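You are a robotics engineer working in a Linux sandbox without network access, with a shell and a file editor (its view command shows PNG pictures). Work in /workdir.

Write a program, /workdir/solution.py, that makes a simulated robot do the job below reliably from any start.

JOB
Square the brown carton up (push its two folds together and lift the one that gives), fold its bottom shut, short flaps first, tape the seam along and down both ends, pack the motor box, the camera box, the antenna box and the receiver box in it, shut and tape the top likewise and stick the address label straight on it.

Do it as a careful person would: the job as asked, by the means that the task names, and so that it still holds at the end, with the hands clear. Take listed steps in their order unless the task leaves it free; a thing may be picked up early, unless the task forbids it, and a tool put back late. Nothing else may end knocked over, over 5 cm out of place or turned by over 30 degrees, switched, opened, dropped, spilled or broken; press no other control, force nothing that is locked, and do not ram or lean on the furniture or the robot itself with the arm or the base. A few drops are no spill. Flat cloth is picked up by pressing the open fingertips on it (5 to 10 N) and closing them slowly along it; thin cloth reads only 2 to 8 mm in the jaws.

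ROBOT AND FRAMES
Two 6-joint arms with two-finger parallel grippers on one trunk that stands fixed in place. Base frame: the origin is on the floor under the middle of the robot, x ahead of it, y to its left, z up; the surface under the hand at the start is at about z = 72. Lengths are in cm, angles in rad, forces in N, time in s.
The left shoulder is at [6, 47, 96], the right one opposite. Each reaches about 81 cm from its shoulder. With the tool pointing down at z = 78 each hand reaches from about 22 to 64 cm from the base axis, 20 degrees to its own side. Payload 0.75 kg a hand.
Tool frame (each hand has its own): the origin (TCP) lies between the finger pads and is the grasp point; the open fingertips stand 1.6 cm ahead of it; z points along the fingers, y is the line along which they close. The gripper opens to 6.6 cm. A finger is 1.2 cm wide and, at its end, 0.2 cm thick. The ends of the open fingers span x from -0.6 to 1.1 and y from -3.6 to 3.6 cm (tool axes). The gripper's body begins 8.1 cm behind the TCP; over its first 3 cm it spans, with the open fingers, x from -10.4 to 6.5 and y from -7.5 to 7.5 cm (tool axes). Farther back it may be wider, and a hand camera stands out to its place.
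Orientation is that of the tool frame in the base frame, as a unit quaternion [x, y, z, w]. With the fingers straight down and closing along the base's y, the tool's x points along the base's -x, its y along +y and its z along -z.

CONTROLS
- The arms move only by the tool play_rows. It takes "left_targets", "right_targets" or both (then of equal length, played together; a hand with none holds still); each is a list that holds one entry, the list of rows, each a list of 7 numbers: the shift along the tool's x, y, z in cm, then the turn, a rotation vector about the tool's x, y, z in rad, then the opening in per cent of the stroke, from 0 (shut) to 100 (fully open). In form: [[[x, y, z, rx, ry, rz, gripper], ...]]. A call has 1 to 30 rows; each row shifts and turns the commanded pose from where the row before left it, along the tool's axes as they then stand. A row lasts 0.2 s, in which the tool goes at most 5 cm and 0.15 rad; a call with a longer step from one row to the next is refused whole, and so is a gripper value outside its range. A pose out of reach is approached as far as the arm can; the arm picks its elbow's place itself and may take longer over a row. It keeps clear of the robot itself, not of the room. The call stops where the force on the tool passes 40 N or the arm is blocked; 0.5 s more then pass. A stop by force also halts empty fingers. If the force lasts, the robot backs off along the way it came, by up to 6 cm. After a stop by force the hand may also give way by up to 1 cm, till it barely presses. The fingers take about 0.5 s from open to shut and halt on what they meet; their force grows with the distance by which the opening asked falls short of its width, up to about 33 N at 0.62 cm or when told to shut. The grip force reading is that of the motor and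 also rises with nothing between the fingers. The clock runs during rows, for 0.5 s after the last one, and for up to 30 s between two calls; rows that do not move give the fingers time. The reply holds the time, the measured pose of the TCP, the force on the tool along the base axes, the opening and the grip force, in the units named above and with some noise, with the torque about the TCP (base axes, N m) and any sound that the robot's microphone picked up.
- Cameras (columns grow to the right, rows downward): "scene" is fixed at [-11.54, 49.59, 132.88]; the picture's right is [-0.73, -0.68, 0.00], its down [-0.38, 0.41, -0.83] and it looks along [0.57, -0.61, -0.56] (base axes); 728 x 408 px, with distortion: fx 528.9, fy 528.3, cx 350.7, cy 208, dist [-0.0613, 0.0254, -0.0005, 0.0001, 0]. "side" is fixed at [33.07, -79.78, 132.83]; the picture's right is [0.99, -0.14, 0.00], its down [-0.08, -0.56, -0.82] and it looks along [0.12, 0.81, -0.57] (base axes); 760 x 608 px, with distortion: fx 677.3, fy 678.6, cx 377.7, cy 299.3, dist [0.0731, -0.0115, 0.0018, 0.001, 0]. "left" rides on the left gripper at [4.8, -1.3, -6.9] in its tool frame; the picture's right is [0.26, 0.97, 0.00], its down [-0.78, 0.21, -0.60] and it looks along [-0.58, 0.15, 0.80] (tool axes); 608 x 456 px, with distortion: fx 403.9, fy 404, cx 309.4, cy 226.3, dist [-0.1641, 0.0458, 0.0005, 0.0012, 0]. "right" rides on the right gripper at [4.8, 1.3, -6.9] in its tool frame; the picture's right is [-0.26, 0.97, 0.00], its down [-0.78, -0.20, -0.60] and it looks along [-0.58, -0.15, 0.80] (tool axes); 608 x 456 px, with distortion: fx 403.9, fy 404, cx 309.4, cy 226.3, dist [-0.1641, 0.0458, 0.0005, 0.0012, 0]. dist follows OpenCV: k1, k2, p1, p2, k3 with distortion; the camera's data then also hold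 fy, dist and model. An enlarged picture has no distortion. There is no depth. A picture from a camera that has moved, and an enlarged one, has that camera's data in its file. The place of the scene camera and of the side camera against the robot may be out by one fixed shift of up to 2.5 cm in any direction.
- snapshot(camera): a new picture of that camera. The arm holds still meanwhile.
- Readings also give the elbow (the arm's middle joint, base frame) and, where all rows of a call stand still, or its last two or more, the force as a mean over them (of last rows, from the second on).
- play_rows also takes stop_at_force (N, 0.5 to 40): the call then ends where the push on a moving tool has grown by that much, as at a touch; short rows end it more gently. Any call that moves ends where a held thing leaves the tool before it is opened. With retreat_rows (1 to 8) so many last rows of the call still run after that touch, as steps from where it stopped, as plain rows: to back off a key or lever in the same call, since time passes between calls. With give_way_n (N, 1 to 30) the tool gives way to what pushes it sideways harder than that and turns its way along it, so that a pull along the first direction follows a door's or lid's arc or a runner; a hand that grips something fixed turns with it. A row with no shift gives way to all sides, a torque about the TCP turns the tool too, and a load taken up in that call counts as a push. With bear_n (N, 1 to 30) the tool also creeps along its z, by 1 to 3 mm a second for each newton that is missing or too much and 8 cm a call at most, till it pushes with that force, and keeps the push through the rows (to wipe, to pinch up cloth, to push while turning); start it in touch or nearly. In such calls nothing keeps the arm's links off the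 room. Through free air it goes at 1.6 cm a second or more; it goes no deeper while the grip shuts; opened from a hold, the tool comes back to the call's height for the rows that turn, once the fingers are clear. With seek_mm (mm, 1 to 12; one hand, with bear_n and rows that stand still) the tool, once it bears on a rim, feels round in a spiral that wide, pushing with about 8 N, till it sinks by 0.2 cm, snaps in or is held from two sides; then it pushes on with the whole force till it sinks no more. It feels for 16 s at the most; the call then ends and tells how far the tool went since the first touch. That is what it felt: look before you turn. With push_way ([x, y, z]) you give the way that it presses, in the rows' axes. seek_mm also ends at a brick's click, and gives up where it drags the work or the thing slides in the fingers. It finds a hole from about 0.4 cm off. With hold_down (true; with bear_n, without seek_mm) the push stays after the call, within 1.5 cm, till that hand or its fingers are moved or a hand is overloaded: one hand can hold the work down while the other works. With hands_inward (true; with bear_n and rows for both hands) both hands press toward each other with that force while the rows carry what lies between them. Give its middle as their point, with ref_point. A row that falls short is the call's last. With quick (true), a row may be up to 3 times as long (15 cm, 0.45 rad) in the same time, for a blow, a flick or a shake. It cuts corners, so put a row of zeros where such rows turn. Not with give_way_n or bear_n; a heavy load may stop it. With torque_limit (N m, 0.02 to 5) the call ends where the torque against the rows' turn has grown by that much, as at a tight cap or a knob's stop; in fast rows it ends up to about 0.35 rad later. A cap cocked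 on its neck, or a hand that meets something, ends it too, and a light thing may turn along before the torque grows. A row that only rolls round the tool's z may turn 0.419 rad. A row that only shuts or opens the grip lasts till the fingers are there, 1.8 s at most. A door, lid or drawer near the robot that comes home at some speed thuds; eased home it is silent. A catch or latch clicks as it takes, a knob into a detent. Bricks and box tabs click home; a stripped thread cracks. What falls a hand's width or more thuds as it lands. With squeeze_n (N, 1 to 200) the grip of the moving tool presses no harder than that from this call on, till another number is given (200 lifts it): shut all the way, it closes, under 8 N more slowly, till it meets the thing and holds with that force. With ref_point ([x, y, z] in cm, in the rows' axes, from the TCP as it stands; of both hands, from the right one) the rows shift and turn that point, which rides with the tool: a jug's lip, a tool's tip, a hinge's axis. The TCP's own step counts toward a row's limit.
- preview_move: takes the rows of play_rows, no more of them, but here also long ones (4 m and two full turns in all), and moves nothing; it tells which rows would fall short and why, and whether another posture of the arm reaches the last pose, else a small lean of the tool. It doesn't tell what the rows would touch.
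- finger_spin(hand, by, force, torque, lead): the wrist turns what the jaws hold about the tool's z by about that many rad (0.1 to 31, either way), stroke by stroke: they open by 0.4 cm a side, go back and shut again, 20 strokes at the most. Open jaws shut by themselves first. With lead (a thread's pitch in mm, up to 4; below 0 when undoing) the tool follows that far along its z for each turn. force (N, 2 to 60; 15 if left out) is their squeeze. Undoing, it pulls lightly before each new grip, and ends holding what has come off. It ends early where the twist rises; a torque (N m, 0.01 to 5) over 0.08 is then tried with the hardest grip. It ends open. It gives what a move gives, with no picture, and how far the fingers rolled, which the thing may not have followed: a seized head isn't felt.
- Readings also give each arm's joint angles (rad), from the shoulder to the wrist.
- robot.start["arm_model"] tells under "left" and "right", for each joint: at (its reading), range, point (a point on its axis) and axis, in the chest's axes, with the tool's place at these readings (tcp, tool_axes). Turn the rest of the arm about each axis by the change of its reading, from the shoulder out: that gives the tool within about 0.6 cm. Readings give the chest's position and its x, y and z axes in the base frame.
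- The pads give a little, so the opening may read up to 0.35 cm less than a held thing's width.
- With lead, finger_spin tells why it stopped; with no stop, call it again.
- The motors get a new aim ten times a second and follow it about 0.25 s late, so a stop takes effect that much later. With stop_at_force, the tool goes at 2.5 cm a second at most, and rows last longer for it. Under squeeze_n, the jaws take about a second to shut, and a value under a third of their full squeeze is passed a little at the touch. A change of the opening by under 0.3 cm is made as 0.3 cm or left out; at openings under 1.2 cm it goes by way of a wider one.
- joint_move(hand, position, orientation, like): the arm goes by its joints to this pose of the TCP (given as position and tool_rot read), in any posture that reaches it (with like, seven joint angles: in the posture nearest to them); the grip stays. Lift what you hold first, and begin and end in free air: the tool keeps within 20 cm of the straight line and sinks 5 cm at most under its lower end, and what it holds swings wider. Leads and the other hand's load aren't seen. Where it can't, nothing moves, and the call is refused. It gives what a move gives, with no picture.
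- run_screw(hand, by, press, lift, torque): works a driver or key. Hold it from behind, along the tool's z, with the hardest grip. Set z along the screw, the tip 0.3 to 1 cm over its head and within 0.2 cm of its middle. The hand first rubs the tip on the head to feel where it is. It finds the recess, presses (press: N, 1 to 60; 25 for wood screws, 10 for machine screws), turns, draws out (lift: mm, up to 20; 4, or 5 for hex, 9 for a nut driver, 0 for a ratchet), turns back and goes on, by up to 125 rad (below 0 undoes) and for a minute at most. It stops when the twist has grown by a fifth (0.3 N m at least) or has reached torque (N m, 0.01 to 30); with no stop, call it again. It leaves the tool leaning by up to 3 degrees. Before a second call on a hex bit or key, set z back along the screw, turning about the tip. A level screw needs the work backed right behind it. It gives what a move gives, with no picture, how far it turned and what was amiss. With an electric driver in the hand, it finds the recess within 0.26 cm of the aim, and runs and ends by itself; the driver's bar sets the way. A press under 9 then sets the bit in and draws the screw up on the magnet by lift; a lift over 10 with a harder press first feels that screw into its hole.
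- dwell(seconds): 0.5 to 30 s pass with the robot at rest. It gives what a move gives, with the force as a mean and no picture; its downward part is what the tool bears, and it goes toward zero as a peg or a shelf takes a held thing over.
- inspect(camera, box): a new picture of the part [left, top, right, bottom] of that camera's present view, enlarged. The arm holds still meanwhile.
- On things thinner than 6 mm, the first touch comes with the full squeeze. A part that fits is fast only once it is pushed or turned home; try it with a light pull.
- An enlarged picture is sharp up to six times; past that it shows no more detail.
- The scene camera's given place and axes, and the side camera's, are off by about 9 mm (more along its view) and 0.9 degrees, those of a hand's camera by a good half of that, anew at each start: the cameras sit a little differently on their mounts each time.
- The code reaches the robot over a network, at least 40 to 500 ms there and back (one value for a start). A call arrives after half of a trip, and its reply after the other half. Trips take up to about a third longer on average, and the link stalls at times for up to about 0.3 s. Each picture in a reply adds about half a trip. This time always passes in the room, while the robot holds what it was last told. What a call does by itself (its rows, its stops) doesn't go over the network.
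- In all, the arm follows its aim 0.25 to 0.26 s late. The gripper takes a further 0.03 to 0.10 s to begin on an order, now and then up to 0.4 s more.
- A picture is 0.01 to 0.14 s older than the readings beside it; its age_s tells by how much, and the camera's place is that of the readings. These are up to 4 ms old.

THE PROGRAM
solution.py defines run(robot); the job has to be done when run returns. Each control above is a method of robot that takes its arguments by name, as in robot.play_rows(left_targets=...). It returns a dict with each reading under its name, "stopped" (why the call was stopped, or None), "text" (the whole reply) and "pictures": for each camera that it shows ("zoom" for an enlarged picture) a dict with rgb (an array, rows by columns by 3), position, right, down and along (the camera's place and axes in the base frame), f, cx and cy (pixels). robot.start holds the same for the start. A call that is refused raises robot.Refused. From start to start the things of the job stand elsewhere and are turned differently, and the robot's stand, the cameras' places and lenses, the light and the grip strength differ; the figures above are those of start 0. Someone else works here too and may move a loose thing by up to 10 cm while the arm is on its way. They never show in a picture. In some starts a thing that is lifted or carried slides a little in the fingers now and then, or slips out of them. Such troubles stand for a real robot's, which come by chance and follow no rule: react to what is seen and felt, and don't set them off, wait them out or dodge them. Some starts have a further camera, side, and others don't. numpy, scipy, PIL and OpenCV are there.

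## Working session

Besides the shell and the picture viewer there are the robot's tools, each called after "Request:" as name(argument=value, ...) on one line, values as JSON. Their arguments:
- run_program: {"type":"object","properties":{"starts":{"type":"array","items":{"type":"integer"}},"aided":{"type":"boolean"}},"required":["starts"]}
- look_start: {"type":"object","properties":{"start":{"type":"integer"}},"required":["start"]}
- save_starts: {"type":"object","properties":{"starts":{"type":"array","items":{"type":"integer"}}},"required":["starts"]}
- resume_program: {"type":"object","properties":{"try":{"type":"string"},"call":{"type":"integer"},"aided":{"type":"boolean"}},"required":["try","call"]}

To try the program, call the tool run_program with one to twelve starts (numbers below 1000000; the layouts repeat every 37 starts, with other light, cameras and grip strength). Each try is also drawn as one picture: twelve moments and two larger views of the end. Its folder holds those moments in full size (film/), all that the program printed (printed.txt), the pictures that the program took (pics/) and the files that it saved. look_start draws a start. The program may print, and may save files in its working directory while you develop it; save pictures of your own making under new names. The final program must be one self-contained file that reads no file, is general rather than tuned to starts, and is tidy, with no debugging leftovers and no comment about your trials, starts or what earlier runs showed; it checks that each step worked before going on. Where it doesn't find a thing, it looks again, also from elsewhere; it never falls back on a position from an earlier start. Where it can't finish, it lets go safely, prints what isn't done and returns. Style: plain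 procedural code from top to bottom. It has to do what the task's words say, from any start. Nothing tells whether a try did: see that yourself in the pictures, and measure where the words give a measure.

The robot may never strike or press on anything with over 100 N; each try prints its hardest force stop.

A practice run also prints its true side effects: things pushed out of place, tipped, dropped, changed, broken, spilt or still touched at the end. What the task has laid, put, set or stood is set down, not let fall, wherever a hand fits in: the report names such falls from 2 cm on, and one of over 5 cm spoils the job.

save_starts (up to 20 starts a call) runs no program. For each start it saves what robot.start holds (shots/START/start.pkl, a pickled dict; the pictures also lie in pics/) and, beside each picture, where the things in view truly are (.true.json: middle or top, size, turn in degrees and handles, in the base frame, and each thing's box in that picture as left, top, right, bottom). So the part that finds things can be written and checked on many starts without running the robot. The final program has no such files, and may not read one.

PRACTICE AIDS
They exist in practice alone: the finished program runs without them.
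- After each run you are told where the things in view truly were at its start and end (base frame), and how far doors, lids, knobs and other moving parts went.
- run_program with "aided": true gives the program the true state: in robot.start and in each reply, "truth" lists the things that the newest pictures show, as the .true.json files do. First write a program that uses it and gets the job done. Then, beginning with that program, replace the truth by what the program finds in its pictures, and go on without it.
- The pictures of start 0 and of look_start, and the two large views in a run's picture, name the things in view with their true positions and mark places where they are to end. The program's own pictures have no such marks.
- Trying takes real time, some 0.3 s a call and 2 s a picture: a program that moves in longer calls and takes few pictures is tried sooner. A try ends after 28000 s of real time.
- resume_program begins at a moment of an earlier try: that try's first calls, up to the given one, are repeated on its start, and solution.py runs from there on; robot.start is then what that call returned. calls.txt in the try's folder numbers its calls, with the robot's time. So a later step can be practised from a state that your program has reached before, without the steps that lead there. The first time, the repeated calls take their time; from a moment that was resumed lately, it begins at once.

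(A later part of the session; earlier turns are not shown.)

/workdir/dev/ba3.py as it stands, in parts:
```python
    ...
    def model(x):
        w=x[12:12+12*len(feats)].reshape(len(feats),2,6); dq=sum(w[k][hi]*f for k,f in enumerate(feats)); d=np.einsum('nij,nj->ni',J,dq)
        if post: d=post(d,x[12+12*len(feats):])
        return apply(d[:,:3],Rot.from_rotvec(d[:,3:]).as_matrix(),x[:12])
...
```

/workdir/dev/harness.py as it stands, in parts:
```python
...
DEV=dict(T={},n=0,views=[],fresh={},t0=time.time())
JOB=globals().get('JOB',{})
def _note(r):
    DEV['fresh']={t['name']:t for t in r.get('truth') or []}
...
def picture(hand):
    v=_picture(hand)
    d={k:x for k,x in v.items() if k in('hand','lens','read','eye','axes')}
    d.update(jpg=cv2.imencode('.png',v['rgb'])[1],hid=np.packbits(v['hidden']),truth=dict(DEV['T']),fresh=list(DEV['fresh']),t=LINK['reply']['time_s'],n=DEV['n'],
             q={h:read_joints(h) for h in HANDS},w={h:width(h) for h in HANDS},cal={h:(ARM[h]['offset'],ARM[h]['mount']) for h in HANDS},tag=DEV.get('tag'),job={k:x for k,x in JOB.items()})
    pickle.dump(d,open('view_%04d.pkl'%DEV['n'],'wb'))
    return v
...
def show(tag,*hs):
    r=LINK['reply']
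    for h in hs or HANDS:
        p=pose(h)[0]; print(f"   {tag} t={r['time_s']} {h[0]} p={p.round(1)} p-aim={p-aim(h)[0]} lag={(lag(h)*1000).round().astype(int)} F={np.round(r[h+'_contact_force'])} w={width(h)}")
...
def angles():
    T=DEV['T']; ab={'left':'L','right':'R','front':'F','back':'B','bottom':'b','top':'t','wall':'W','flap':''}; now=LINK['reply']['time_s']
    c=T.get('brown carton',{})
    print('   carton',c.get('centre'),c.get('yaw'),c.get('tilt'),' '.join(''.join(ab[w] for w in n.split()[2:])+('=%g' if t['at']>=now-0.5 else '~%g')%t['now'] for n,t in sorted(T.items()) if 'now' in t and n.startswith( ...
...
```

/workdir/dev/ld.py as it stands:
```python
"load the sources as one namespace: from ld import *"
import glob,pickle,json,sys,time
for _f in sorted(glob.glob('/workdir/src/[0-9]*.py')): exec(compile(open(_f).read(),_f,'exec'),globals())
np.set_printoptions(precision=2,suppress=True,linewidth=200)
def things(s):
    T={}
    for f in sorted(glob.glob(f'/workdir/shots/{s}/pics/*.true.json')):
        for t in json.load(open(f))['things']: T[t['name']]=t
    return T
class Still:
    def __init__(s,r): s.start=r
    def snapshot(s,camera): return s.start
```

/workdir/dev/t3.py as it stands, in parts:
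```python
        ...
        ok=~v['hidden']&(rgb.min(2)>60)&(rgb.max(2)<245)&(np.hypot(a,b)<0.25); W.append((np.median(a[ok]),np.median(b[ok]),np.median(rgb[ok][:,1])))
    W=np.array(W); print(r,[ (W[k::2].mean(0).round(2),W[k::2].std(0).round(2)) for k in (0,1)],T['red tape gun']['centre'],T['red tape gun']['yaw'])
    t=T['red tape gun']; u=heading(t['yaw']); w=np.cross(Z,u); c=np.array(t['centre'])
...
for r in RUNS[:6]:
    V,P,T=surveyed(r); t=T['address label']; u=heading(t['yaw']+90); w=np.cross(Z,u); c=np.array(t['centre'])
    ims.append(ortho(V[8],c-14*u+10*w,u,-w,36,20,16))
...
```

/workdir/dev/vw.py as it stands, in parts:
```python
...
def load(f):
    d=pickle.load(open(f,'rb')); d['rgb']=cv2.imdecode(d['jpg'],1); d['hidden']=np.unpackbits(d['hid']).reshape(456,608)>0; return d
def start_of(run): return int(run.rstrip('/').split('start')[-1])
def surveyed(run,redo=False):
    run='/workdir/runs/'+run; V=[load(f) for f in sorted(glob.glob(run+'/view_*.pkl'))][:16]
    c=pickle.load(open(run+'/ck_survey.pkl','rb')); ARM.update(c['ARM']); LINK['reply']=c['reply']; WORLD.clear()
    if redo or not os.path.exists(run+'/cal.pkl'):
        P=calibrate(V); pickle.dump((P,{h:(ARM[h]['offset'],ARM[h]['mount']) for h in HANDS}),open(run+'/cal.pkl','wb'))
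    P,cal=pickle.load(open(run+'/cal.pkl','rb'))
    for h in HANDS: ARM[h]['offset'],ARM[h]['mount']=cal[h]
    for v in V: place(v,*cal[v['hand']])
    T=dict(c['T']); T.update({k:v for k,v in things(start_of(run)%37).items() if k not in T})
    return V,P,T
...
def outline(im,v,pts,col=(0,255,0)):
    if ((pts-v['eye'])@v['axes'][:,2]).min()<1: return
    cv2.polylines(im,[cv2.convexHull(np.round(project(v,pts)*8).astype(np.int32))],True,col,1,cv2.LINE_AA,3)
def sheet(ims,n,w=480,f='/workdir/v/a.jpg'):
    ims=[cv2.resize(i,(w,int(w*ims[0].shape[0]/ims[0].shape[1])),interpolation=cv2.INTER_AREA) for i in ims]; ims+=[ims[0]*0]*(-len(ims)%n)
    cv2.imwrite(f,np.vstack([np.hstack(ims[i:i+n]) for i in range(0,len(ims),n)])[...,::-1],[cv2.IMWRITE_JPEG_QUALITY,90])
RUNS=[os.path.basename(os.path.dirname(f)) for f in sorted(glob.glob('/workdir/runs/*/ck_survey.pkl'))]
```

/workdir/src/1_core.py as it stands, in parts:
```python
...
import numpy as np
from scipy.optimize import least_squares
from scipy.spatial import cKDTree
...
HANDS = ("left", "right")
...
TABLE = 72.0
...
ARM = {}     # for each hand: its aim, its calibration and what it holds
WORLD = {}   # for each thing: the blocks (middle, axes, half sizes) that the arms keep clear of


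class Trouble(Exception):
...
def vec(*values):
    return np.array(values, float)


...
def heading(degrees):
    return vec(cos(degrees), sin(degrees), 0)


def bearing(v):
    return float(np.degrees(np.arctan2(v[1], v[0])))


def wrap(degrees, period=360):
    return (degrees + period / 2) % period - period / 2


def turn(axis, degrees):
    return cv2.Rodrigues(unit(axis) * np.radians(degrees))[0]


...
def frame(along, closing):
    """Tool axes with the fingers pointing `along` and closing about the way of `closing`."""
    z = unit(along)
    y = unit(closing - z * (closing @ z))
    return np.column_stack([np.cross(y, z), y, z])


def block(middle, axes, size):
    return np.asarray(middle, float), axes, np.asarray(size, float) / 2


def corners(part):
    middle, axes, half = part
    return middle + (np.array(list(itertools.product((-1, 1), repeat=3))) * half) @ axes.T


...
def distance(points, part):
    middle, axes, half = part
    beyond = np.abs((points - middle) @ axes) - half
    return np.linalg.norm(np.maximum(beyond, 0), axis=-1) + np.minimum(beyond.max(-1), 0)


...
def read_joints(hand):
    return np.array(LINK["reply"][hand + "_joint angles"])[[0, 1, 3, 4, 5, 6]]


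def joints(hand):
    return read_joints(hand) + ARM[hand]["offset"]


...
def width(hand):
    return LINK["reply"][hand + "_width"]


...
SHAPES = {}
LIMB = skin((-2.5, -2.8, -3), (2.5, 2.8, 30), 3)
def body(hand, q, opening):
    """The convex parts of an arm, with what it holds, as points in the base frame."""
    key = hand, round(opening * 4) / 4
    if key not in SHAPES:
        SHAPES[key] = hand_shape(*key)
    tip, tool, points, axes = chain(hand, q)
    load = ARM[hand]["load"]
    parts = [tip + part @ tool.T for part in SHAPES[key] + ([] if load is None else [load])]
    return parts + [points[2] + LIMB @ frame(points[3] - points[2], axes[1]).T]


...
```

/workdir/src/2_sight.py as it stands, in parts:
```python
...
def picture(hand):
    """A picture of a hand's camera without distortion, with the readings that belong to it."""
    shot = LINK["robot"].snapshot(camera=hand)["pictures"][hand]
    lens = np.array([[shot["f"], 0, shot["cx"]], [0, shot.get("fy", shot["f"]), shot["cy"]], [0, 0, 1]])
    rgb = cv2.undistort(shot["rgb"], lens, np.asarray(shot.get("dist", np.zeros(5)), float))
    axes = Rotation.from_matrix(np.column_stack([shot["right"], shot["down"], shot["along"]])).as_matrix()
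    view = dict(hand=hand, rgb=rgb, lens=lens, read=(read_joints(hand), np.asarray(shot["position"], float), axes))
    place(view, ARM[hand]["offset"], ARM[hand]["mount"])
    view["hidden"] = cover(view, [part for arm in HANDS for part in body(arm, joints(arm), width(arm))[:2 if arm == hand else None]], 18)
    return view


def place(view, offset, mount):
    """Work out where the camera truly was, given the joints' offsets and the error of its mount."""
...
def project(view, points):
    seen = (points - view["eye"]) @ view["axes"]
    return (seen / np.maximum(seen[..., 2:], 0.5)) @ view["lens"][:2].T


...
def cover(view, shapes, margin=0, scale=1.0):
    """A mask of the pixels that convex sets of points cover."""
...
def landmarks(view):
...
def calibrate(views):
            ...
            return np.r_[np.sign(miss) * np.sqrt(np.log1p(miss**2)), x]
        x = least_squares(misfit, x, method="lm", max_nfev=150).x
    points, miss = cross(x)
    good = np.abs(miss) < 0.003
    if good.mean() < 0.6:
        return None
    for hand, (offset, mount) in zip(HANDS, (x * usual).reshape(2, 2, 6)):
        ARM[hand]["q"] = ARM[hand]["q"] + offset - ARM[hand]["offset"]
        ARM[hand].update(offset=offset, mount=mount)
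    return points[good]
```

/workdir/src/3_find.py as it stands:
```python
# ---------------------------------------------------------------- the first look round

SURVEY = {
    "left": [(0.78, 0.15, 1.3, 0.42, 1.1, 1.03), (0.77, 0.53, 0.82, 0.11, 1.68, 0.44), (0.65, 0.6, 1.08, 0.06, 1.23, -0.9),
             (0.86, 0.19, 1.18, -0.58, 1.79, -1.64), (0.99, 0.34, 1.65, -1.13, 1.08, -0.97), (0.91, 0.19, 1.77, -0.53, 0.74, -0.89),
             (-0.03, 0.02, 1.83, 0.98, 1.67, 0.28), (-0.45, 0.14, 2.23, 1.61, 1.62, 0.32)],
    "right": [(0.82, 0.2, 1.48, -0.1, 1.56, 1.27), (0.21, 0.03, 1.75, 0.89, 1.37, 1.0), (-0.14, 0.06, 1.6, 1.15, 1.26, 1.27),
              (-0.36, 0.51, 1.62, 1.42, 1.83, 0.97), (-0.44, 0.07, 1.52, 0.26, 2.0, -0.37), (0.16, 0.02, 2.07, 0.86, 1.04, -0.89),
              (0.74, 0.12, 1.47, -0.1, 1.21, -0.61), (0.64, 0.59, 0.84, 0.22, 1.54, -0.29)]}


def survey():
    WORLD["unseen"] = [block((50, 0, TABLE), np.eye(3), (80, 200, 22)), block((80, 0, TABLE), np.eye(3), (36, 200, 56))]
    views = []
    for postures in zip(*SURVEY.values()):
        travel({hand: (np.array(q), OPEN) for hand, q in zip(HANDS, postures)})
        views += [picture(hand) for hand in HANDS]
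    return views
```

View /workdir/v/a.jpg

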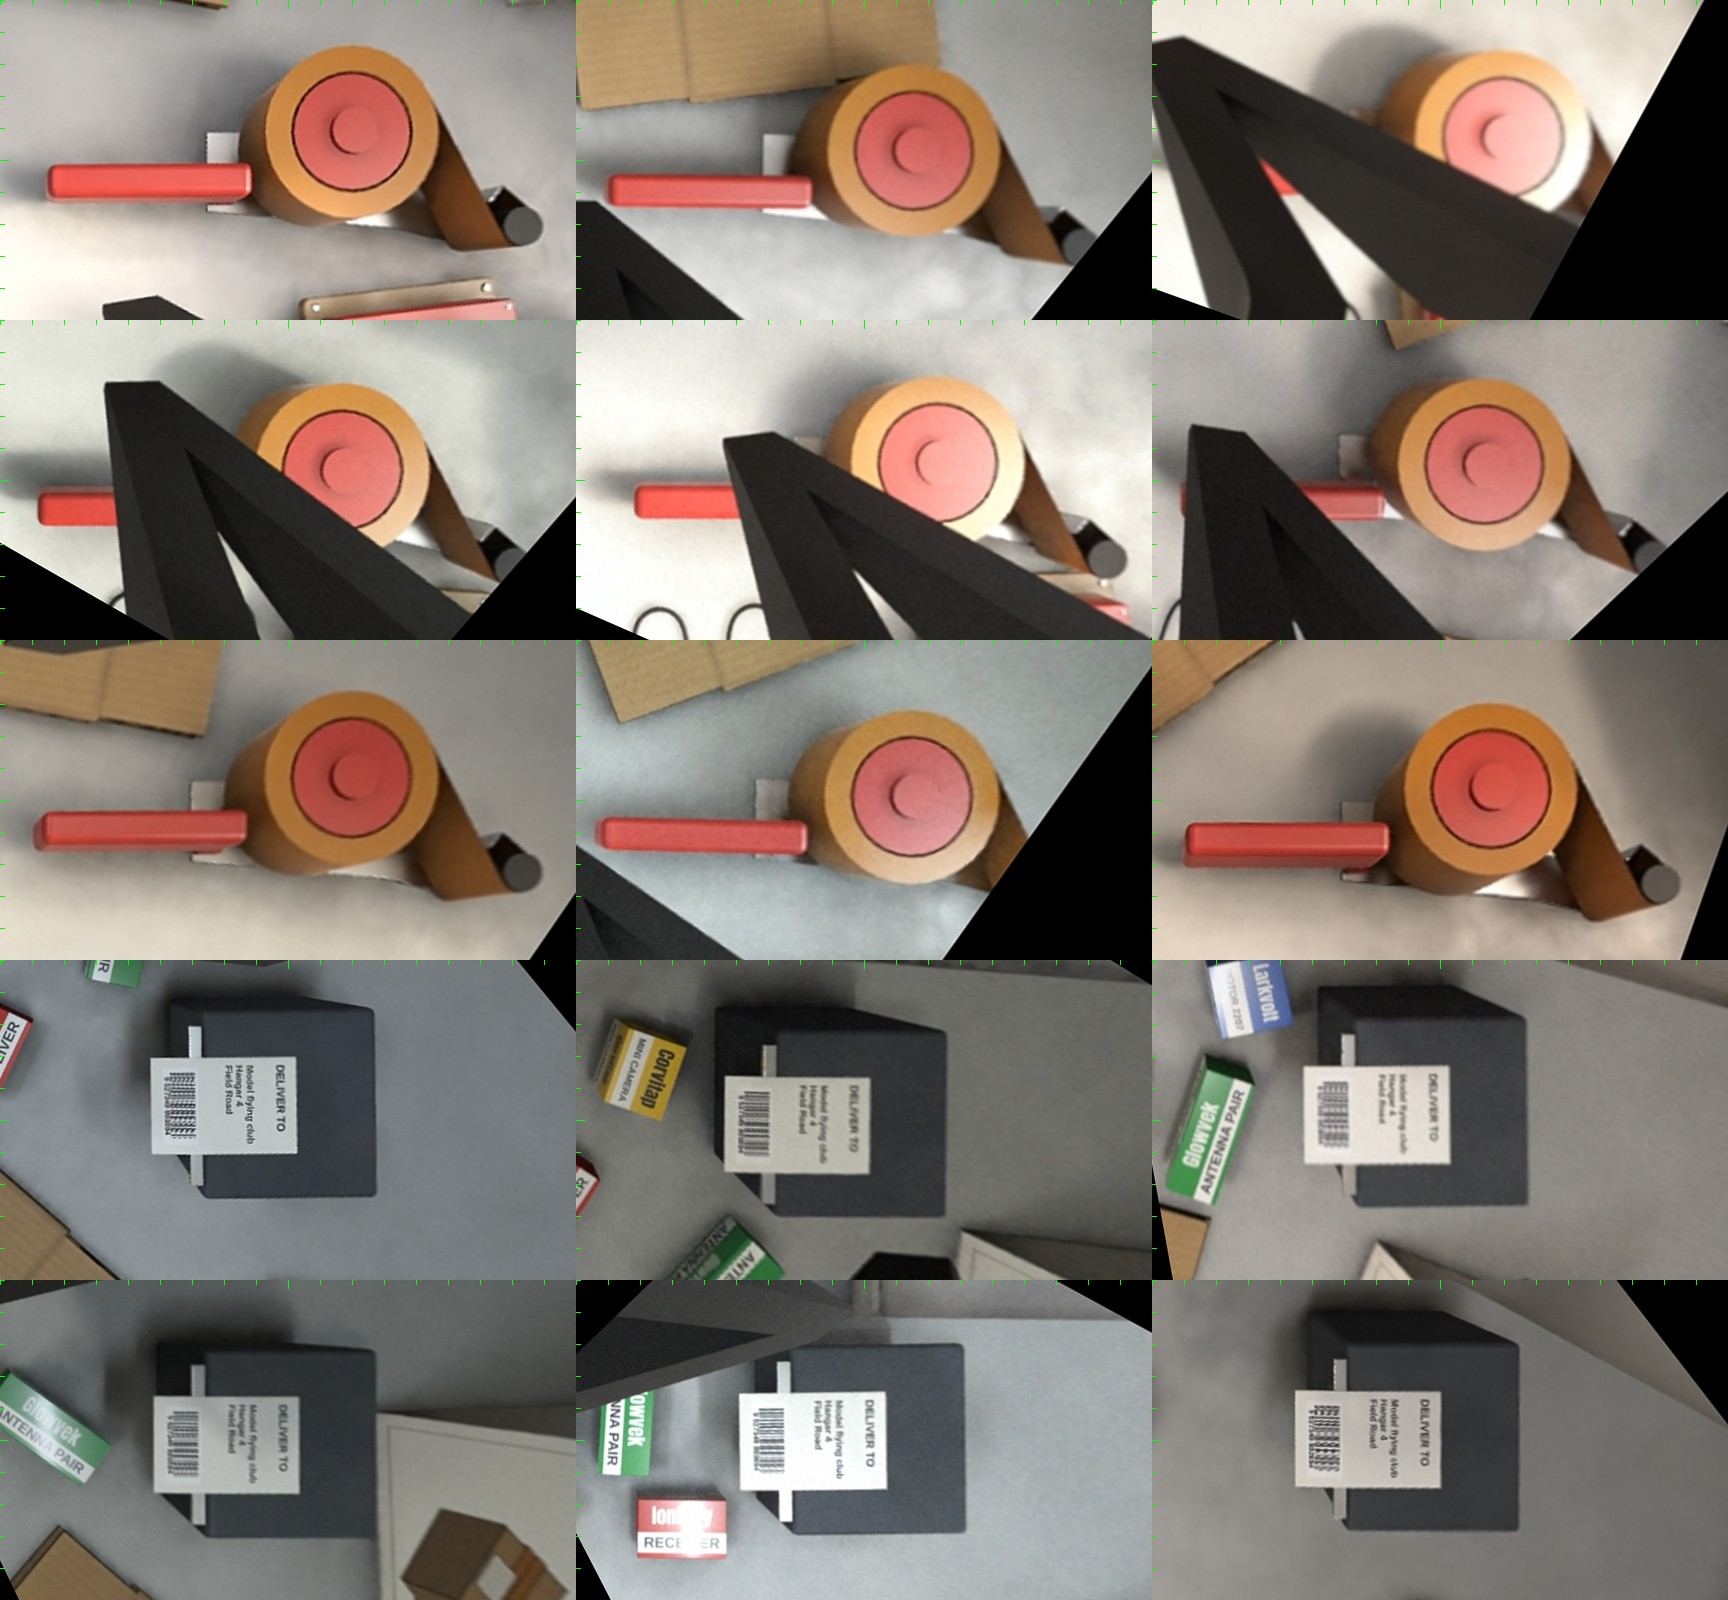

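```bash
cd /workdir; python3 - <<'E'
s=open('src/2_sight.py').read()
s=s.replace('''    view = dict(hand=hand, rgb=rgb, lens=lens, read=(read_joints(hand), np.asarray(shot["position"], float), axes))
    place(view, ARM[hand]["offset"], ARM[hand]["mount"])
    view["hidden"] = cover(view, [part for arm in HANDS for part in body(arm, joints(arm), width(arm))[:2 if arm == hand else None]], 18)
    return view
''','''    view = dict(hand=hand, rgb=rgb, lens=lens, read=(read_joints(hand), np.asarray(shot["position"], float), axes),
                arms={arm: (read_joints(arm), width(arm)) for arm in HANDS})
    place(view, ARM[hand]["offset"], ARM[hand]["mount"])
    hide_arms(view, 14 if "white" in ARM[hand] else 30)
    return view


def hide_arms(view, margin):
    parts = [body(hand, q + ARM[hand]["offset"], opening) for hand, (q, opening) in view["arms"].items()]
    own = HANDS.index(view["hand"])
    view["hidden"] = cover(view, parts[own][:2] + parts[own][7:], margin) | cover(view, parts[1 - own], margin // 2)
''')
s=s.replace('''    parts = [tip + part @ tool.T for part in SHAPES''','XX')
s=s.replace('''        ARM[hand].update(offset=offset, mount=mount)
    return points[good]
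''','''        ARM[hand].update(offset=offset, mount=mount)
    for view in views:
        hide_arms(view, 14)
    for hand in HANDS:
        shades = np.vstack([shade(view)[~view["hidden"][::2, ::2]] for view in views if view["hand"] == hand])
        ARM[hand]["white"] = np.median(shades[(shades[:, 2] > 70) & (np.hypot(*shades.T[:2]) < 0.25)], axis=0)
    return points[good]


# ---------------------------------------------------------------- matching shapes to colours

# hue, its spread either way (degrees) and the least strength, in the plane of log(red/green) and log(blue/green)
COLOURS = dict(brown=(-57, 19, 0.23), orange=(-57, 22, 0.3), red=(-4, 20, 0.17), yellow=(-81, 12, 0.42),
               green=(-147, 26, 0.13), blue=(130, 30, 0.28))


def shade(view):
    """A half-size picture of log(red/green), log(blue/green) and brightness."""
    red, green, blue = cv2.split(cv2.resize(view["rgb"].astype(np.float32), None, fx=0.5, fy=0.5, interpolation=cv2.INTER_AREA) + 5)
    return np.dstack([np.log(red / green), np.log(blue / green), (red + green + blue) / 3])


def tint(view, colour):
    """From -1 to 1, how much each pixel of the half-size picture has a colour; 0 where an arm hides it."""
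    if colour not in view:
        white = ARM[view["hand"]]["white"]
        a, b, light = np.moveaxis(shade(view) - white * (1, 1, 0), -1, 0)
        strength = np.hypot(a, b)
        if colour in COLOURS:
            hue, spread, least = COLOURS[colour]
            off = np.abs(wrap(np.degrees(np.arctan2(b, a)) - hue))
            likeness = np.minimum.reduce([(spread - off) / 5, (strength / least - 1) * 3, (light - 16) / 5])
        elif colour == "white":
            likeness = np.minimum((light / white[2] - 0.85) * 5, (0.19 - strength) * 15)
        else:
            likeness = np.minimum((0.68 - light / white[2]) * 8, (0.4 - strength) * 10)
        view[colour] = (np.clip(likeness, -1, 1) * ~view["hidden"][::2, ::2]).astype(np.float32)
    return view[colour]


def agreement(views, layers):
    """The sum of the tints under coloured shapes, listed from front to back, and the number of pixels that show."""
    total = count = 0
    for view in views:
        free = ~view["hidden"][::2, ::2]
        for colour, shapes in layers:
            mask = cover(view, shapes, scale=0.5) & free
            total, count, free = total + tint(view, colour)[mask].sum(), count + np.count_nonzero(mask), free & ~mask
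    return total, count


def fit(views, model, guess, steps, bonus=0.0):
    """The values for which a model's shapes best cover their colours, and their mean tint there.

    The bonus makes up for print and glare, which leave parts of a thing without its colour.
    """
    guess, steps = np.array(guess, float), np.array(steps, float)
    views = [view for view in views if agreement([view], model(*guess))[1] > 40]

    def misfit(x):
        total, count = agreement(views, model(*(guess + x * steps)))
        return -total - bonus * count

    x = np.zeros(len(guess))
    for size in (1, -0.6, 0.25):
        simplex = x + np.vstack([0 * x, size * np.eye(len(x))])
        x = minimize(misfit, x, method="Nelder-Mead", options=dict(initial_simplex=simplex, xatol=0.04, fatol=np.inf, maxfev=250)).x
    total, count = agreement(views, model(*(guess + x * steps)))
    return guess + x * steps, total / (count + 100)


def spot(views, height, patches, middle, radius, yaws):
    """Search the plane at a height for a pattern of coloured rectangles (colour, x, y, length, width, weight).

    Returns x, y and yaw of the best place within a radius of the middle.
    """
    cell, rim = 0.5, int(max(np.hypot(abs(x) + length / 2, abs(y) + wide / 2) for _, x, y, length, wide, _ in patches) * 2) + 1
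    line = np.arange(-int(radius / cell) - rim, int(radius / cell) + rim + 1) * cell
    ground = np.stack(np.meshgrid(middle[0] + line, middle[1] + line, [height], indexing="ij"), -1)[:, :, 0]
    pixels = [((project(view, ground) - 0.5) / 2).astype(np.float32) for view in views]
    maps = {}
    for colour in {patch[0] for patch in patches}:
        layers = [cv2.remap(tint(view, colour), where, None, cv2.INTER_LINEAR) for view, where in zip(views, pixels)]
        maps[colour] = sum(layers) / (sum(np.abs(layer) for layer in layers) + 0.5)
    near = np.stack(np.meshgrid(*[np.arange(-rim, rim + 1) * cell] * 2, indexing="ij"), -1)
    outside = np.hypot(*np.meshgrid(line, line)) > radius
    found = []
    for yaw in yaws:
        local, score = near @ turn(Z, yaw)[:2, :2], 0
        for colour, x, y, length, wide, weight in patches:
            inside = (np.abs(local - (x, y)) < (length / 2, wide / 2)).all(-1).astype(np.float32)
            score = score + weight * cv2.filter2D(maps[colour], -1, inside / inside.sum())
        i, j = np.unravel_index(np.argmax(score - 99 * outside), outside.shape)
        found.append((score[i, j], *ground[i, j, :2], yaw))
    return np.array(max(found)[1:])
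''')
open('src/2_sight.py','w').write(s)
s=open('src/1_core.py').read()
s=s.replace("import least_squares","import least_squares, minimize")
s=s.replace('''    parts = [tip + part @ tool.T for part in SHAPES[key] + ([] if load is None else [load])]
    return parts + [points[2] + LIMB @ frame(points[3] - points[2], axes[1]).T]
''','''    parts = [tip + part @ tool.T for part in SHAPES[key]] + [points[2] + LIMB @ frame(points[3] - points[2], axes[1]).T]
    return parts if load is None else parts + [tip + load @ tool.T]
''')
s=s.replace('''WORLD = {}   # for each thing: the blocks (middle, axes, half sizes) that the arms keep clear of
''','''WORLD = {}   # for each thing: the blocks (middle, axes, half sizes) that the arms keep clear of
JOB = {}     # where the things were last seen and how far the work has got
''')
open('src/1_core.py','w').write(s)
s=open('dev/harness.py').read()
s=s.replace("JOB=globals().get('JOB',{})\n","").replace("in('hand','lens','read','eye','axes')","in('hand','lens','read','eye','axes','arms')").replace("cal={h:(ARM[h]['offset'],ARM[h]['mount']) for h in HANDS}","ARM={h:dict(ARM[h]) for h in HANDS},WORLD=dict(WORLD)")
open('dev/harness.py','w').write(s)
s=open('dev/vw.py').read()
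s=s.replace("; return d","; d.setdefault('arms',{h:(d['q'][h],d['w'][h]) for h in HANDS}); return d")
s=s.replace("{h:(ARM[h]['offset'],ARM[h]['mount']) for h in HANDS}","{h:(ARM[h]['offset'],ARM[h]['mount'],ARM[h]['white']) for h in HANDS}").replace("ARM[h]['offset'],ARM[h]['mount']=cal[h]","ARM[h]['offset'],ARM[h]['mount'],ARM[h]['white']=cal[h]").replace("place(v,*cal[v['hand']])","place(v,*cal[v['hand']][:2]); hide_arms(v,14)")
open('dev/vw.py','w').write(s)
E
cat > src/3_things.py <<'E'


# ---------------------------------------------------------------- the things

BOXES = {"motor box": ("blue", (5.2, 5.2, 4.0)), "camera box": ("yellow", (5.6, 4.4, 3.6)),
         "antenna box": ("green", (9.2, 3.8, 2.8)), "receiver box": ("red", (6.6, 4.4, 2.4))}
LENGTH, BREADTH, HEIGHT, CARD = 22.74, 15.66, 10.1, 0.36
SHORT_FLAP, LONG_FLAP = 6.84, 7.6
LABEL_HEIGHT = 79.5
CIRCLE = np.array([heading(angle) for angle in range(0, 360, 20)])


def placed(x, y, z, yaw, parts):
    """Blocks given as (middle, size) in a thing's own axes, put in the base frame."""
    axes = turn(Z, yaw)
    return [block(vec(x, y, z) + axes @ middle, axes, size) for middle, size in parts]


def find_box(name, views, floor, middle, radius):
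    """Look for a box that stands on a floor; returns x, y and yaw, or None."""
    colour, size = BOXES[name]

    def parts(x, y, yaw):
        return placed(x, y, floor, yaw, [(Z * size[2] / 2, size)])

    guess = spot(views, floor + size[2] - 0.5, [(colour, 0, 0, *size[:2], 1), (colour, 0, 0, size[0] + 5, size[1] + 5, -1)],
                 middle, radius, range(0, 180, 10))
    found, quality = fit(views, lambda *x: [(colour, [corners(part) for part in parts(*x)])], guess, (0.6, 0.6, 10), 0.6)
    if quality < -0.35:
        return None
    WORLD[name], JOB[name] = parts(*found), (*found, floor)
    return found


def find_flat_carton(views, middle, radius):
    """Look for the flat carton; returns x, y and yaw of its middle, or None."""
    def parts(x, y, yaw):
        return placed(x, y, TABLE, yaw, [((0, 0, 0.6), (37.4, HEIGHT, 1.1)), ((-3.7, 0, 0.2), (30, HEIGHT + 2 * SHORT_FLAP, 0.4)),
                                         ((-7.5, 0, 0.2), (21.6, HEIGHT + 2 * LONG_FLAP, 0.4)),
                                         ((7.5, 0, 1.1), (21.6, HEIGHT + 2 * LONG_FLAP, 0.4))])

    guess = spot(views, TABLE + 0.7, [("brown", 0, 0, 37, 25, 1), ("brown", 0, 0, 43, 31, -0.5)], middle, radius, range(-150, -29, 5))
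    found, quality = fit(views, lambda *x: [("brown", [corners(part) for part in parts(*x)])], guess, (1, 1, 3))
    if quality < 0.7:
        return None
    WORLD["carton"] = parts(*found)
    return found


def find_label(views, middle, radius):
    """Look for the label on its feeder; returns x and y of its middle and the yaw toward the feeder, or None."""
    def parts(x, y, yaw):
        return placed(x, y, LABEL_HEIGHT, yaw, [((0, 0, 0), (9, 6, 0.05)), ((4.15, 0, -3.75), (10.9, 11.7, 7.5))])

    patches = [("white", 1.5, 0, 6, 6, 1.5), ("dark", 7.2, 0, 5, 11.5, 1), ("dark", 2, 4.5, 6, 2.6, 0.5), ("dark", 2, -4.5, 6, 2.6, 0.5)]
    guess = spot(views, LABEL_HEIGHT, patches, middle, radius, range(-50, 51, 5))
    found, quality = fit(views, lambda *x: [(colour, [corners(part)]) for colour, part in zip(("white", "dark"), parts(*x))],
                         guess, (0.6, 0.6, 4))
    if quality < 0.45:
        return None
    WORLD["label"], WORLD["feeder"] = parts(*found)[:1], placed(*found[:2], LABEL_HEIGHT, found[2], [((3.8, 0, -3.75), (12, 11.8, 7.5))])
    JOB["label"] = found
    return found


def gun_layers(origin, axes):
    """The tape gun's coloured parts, seen from the side of its red hub; its x runs from the handle to the roller."""
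    def drum(radius, low, high):
        return origin + np.vstack([vec(3.85, 1, z) + radius * CIRCLE for z in (low, high)]) @ axes.T

    handle = corners(block(origin + axes @ vec(-8.55, -1.6, 0), axes, (12.6, 2.1, 3.4)))
    return [("red", [drum(3.55, 2.4, 2.5), handle]), ("orange", [drum(5.4, -2.4, 2.4)])]


def find_gun(views, middle, radius):
    """Look for the tape gun on the table; returns x, y and yaw, or None."""
    patches = [("red", 3.85, 1, 5, 5, 1), ("red", -8.5, -1.6, 12, 2, 1), ("orange", 3.85, 1, 11, 11, 1.5), ("red", -8.5, -1.6, 14, 7, -1)]
    guess = spot(views, TABLE + 5, patches, middle, radius, range(-60, 61, 5))
    found, quality = fit(views, lambda x, y, yaw: gun_layers(vec(x, y, TABLE + 2.9), turn(Z, yaw)), guess, (0.6, 0.6, 3), 0.2)
    if quality < 0.4:
        return None
    WORLD["gun"] = placed(*found[:2], TABLE + 2.9, found[2], [((-8.5, -1.6, 0), (12.8, 2.2, 3.6)), ((3.85, 1, 0), (10.7, 7, 5.8)),
                                                             ((3.85, 1, 0), (7, 10.7, 5.8)), ((11, -3, 0), (9.5, 6.5, 5.8))])
    JOB["gun"] = found
    return found


def find_leaflet(points):
    """The tall leaflet at the back, as a block behind the leaning plane that holds the most landmarks."""
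    points = points[(points[:, 0] > 55) & (np.abs(points[:, 1] + 15) < 45) & (points[:, 2] > TABLE + 2)]
    planes = []
    for yaw in range(-40, 41, 2):
        axes = turn(Z, yaw) @ turn(Y, 20)
        depths = points @ axes[:, 0]
        planes += [(np.sum(np.abs(depths - depth) < 0.6), yaw, depth) for depth in depths[::10]]
    count, yaw, depth = max(planes, default=(0, 0, 0))
    if count < 40:
        return block((80, -15, TABLE), np.eye(3), (36, 70, 56))
    axes = turn(Z, yaw) @ turn(Y, 20)
    local = points @ axes
    low, high = np.percentile(local[np.abs(local[:, 0] - depth) < 0.6, 1], (1, 99))
    foot = (TABLE - depth * axes[2, 0]) / axes[2, 2]
    wide = max(high - low + 5, 2 * 42 - (high - low) - 3)
    return block(axes @ vec(depth + 10, (low + high) / 2, foot + 12), axes, (20, wide, 33))


E
git init -q 2>/dev/null; mv src/3_find.py src/4_find.py; rm -f runs/*/cal.pkl
cd dev; cat > t4.py <<'E'
from vw import *
ims=[]
for r in RUNS if len(sys.argv)<2 else [x for x in RUNS if any(x.endswith('start'+a) for a in sys.argv[1:])]:
    V,P,T=surveyed(r); out=r+' '; t0=time.time()
    _fit=fit; Q=[]
    import ld
    def fit2(*a,**k):
        x=_fit(*a,**k); Q.append(x[1]); return x
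    find_box.__globals__['fit']=fit2
    def rep(n,f,c,yaw,per):
        global out
        out+=' | %s '%n[:3]+('NONE' if f is None else '%5.2f %5.2f %4.1f'%(*(f[:2]-c[:2]),wrap(f[2]-yaw,per)))+' q%.2f'%Q[-1]
    for n in BOXES: rep(n,find_box(n,V,TABLE,(43,12),32),T[n]['centre'],T[n]['yaw'],90 if 'motor' in n else 180)
    t=T['brown carton']; rep('carton',find_flat_carton(V,(44,-22),22),t['centre']+7.5*heading(t['yaw']),t['yaw'],360)
    t=T['address label']; rep('label',find_label(V,(55,16),22),t['centre'],t['yaw']+90,360)
    t=T['red tape gun']; rep('gun',find_gun(V,(50,-55),22),t['centre'],t['yaw'],360)
    WORLD['leaflet']=[find_leaflet(P)]; find_box.__globals__['fit']=_fit
    print(out,'%.0fs'%(time.time()-t0),WORLD['leaflet'][0][2][1].round(1))
    for v in (V[0],V[5],V[12]):
        im=v['rgb'].copy()
        for parts in WORLD.values():
            for p in parts: outline(im,v,corners(p))
        im[v['hidden']]//=2; ims.append(im)
sheet(ims[:18],6,320)
E
python3 t4.py
```

```text
052_start0  | mot -0.62  0.64  2.6 q0.17 | cam -0.40  0.45  0.0 q0.28 | ant -0.48  0.70  1.6 q0.32 | rec -0.40  0.59  0.8 q0.19 | car -0.20  0.21  0.8 q0.93 | lab -0.48  0.83  1.7 q0.89 | gun  0.25  0.69  0.8 q0.84 2s 23.2
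053_start16  | mot -0.17 -0.08 -1.3 q0.15 | cam  0.07 -0.25  0.3 q0.13 | ant -0.19 -0.37 -0.0 q0.33 | rec -0.13 -0.20 -0.9 q0.28 | car -0.37 -0.80 -0.2 q0.95 | lab -0.25 -0.33  0.2 q0.87 | gun -0.62 -0.29  0.4 q0.72 2s 30.1
053_start21  | mot -0.20  0.25  0.5 q-0.09 | cam -0.25  0.18 -0.3 q0.12 | ant  0.01  0.12  1.3 q0.32 | rec -0.11  0.12  1.1 q0.18 | car -0.08 -0.34  0.7 q0.95 | lab -0.23  0.34  1.4 q0.88 | gun  0.14 -0.53  2.4 q0.57 2s 27.4
053_start25  | mot  0.21 -0.16 -0.9 q0.16 | cam  0.09 -0.09  0.2 q0.10 | ant  0.17 -0.24 -0.9 q0.19 | rec  0.04 -0.12 -1.4 q0.37 | car -0.41 -0.62 -1.4 q0.94 | lab  0.07 -0.30  0.3 q0.86 | gun -0.28 -0.55 -0.4 q0.73 2s 25.9
053_start26  | mot  0.58 -0.00 -0.3 q-0.03 | cam  0.70  0.04  1.0 q0.32 | ant  0.76 -0.07  0.3 q0.22 | rec  0.71  0.04 -0.3 q-0.07 | car  0.83 -0.37  0.7 q0.94 | lab  0.67  0.02  1.4 q0.87 | gun  0.89  0.00  0.2 q0.66 2s 24.4
053_start32  | mot -0.58  0.03 -1.0 q-0.01 | cam -0.58 -0.02 -1.9 q0.13 | ant -0.47  0.03 -0.9 q0.24 | rec -0.64 -0.11  0.3 q0.28 | car -0.58 -0.61  0.1 q0.94 | lab -0.54 -0.17  0.8 q0.88 | gun -1.04 -0.21 -0.8 q0.72 3s 23.2
053_start4  | mot -0.30  0.28  0.5 q0.23 | cam -0.13  0.33 -0.6 q0.16 | ant -0.19  0.28  0.7 q0.27 | rec -0.25  0.16  1.2 q0.23 | car -0.21 -0.20  0.1 q0.94 | lab -0.41  0.31  0.4 q0.88 | gun  0.16  0.16  0.1 q0.74 5s 25.7
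053_start8  | mot  0.09 -0.29 -0.9 q0.10 | cam -0.01 -0.19 -0.1 q0.15 | ant  0.02 -0.30 -1.2 q0.13 | rec -0.10 -0.25 -0.7 q0.25 | car -0.41 -0.84 -0.4 q0.94 | lab  0.11 -0.64  0.4 q0.87 | gun -0.98 -0.68 -0.7 q0.75 5s 23.9
053_start9  | mot -0.64 -0.08 -1.8 q0.02 | cam -0.63  0.10 -0.8 q0.16 | ant -0.71 -0.12  0.2 q0.45 | rec -0.70 -0.01 -0.1 q0.31 | car -0.79 -0.18 -0.4 q0.93 | lab -0.85  0.09  0.1 q0.86 | gun -0.75 -0.05 -0.4 q0.76 8s 26.8
```

View /workdir/v/a.jpg

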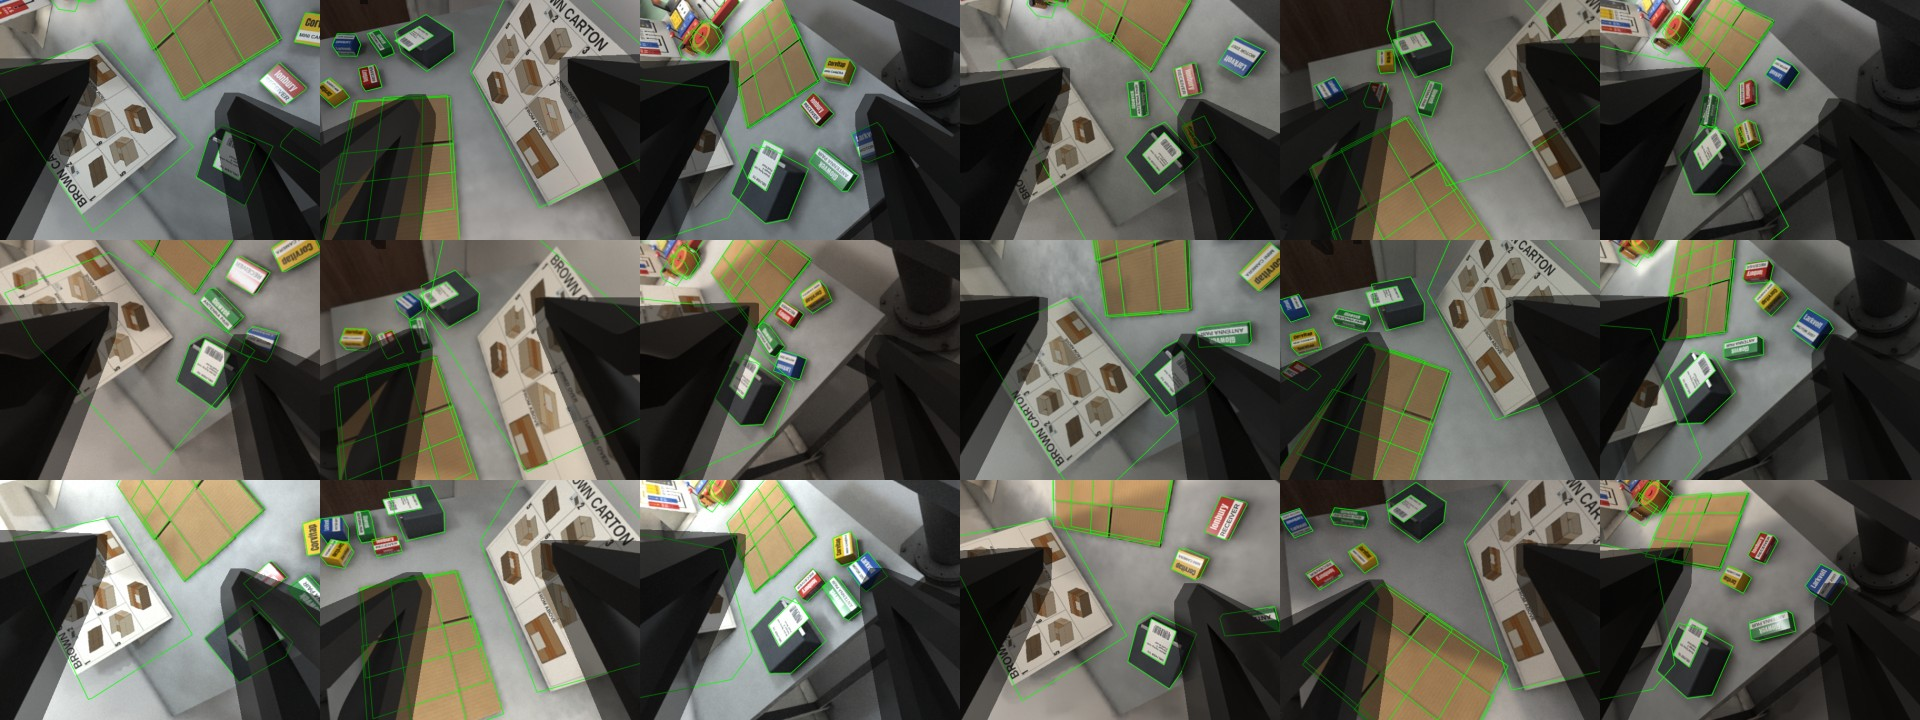

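```bash
cd /workdir/dev; cat > t5.py <<'E'
from vw import *
for r in RUNS:
    V,P,T=surveyed(r)
    d=np.mean([find_box(n,V,TABLE,(43,12),32)[:2]-T[n]['centre'][:2] for n in BOXES],0); find_label(V,(55,16),22)
    t=T['brown carton']; o=np.array(t['centre'][:2])+d
    def m(a,b,w,x,yaw):
        return [("brown",[corners(p) for p in placed(o[0]+x,o[1],TABLE,yaw,[(((a+b)/2,0,0.4),(b-a,HEIGHT,0.8)),((15,0,1.1),(2*(b-15),HEIGHT,0.4)),((0,0,0.2),(21.6,HEIGHT+2*w,0.4)),((15,0,1.1),(21.6,HEIGHT+2*w,0.4))])])]
    x,q=fit(V,m,(-11.2,26.2,7.6,0,t['yaw']),(.5,.5,.5,.5,1)); print(r,x-(0,0,0,0,t['yaw']),q,end=' ')
    pts=P[np.min([distance(P,p) for ps in WORLD.values() for p in ps],0)>1.5]
    pts=pts[(pts[:,0]>55)&(np.abs(pts[:,1]+15)<45)&(pts[:,2]>74)]
    b=find_leaflet(pts); L=pts@b[1]; dep=b[0]@b[1][:,0]-10; ins=np.abs(L[:,0]-dep)<0.6
    print(ins.sum(),np.percentile(L[ins,1],(0,1,5,95,99,100)),'yaw %.0f'%bearing(b[1][:,0]),end=' ')
    if 'carton leaflet' in T: t=T['carton leaflet']; print('TRUE',t['yaw']+90,np.array(t['centre'])@b[1][:,1]+np.array([-21,21]),t['size'],end='')
    print()
E
python3 t5.py
```

```text
052_start0 [-10.67  25.53   7.37   0.45   0.85] 0.9670272032939402 478 [-38.27 -31.26 -19.77   3.03   3.44   4.91] yaw -2 
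053_start16 [-10.4   25.83   7.39  -0.24   0.08] 0.9680974881799669 219 [-31.15 -27.96 -22.23   3.34   3.46   4.5 ] yaw -6 
053_start21 [-10.76  25.45   7.43   0.07   0.53] 0.9670656458503198 264 [-46.11 -28.16 -24.85   2.97   3.86  15.68] yaw -10 TRUE -7.0 [-38.11   3.89] [42.0, 19.3, 26.5]
053_start25 [-10.28  25.92   7.31  -0.04  -0.42] 0.9691732120711037 475 [-25.82 -20.26 -17.19   8.84   8.98   9.84] yaw -2 TRUE 1.0 [-31.19  10.81] [42.0, 19.3, 26.5]
053_start26 [-10.87  25.32   7.36   0.17   0.58] 0.971910768009447 545 [-38.44 -28.09 -23.57   4.06   4.12   4.99] yaw -6 
053_start32 [-10.38  25.79   7.38  -0.2   -0.19] 0.9675862981682167 298 [-29.97 -24.47 -19.26  10.07  10.17  10.58] yaw -10 
053_start4 [-10.65  25.98   7.39   0.21   0.24] 0.9726319926481565 549 [-12.63 -11.35  -6.85  16.41  19.66  20.68] yaw -6 
053_start8 [-10.32  25.88   7.43  -0.42  -0.82] 0.9623388248058474 261 [-33.19 -33.08 -22.52   1.37   1.46   2.17] yaw -2 
053_start9 [-10.33  25.78   7.41   0.05  -0.42] 0.9700289160586254 551 [-40.21 -34.6  -32.63  -7.36  -7.22  -6.54] yaw 12 TRUE 11.0 [-48.31  -6.31] [42.0, 19.3, 26.5]
```

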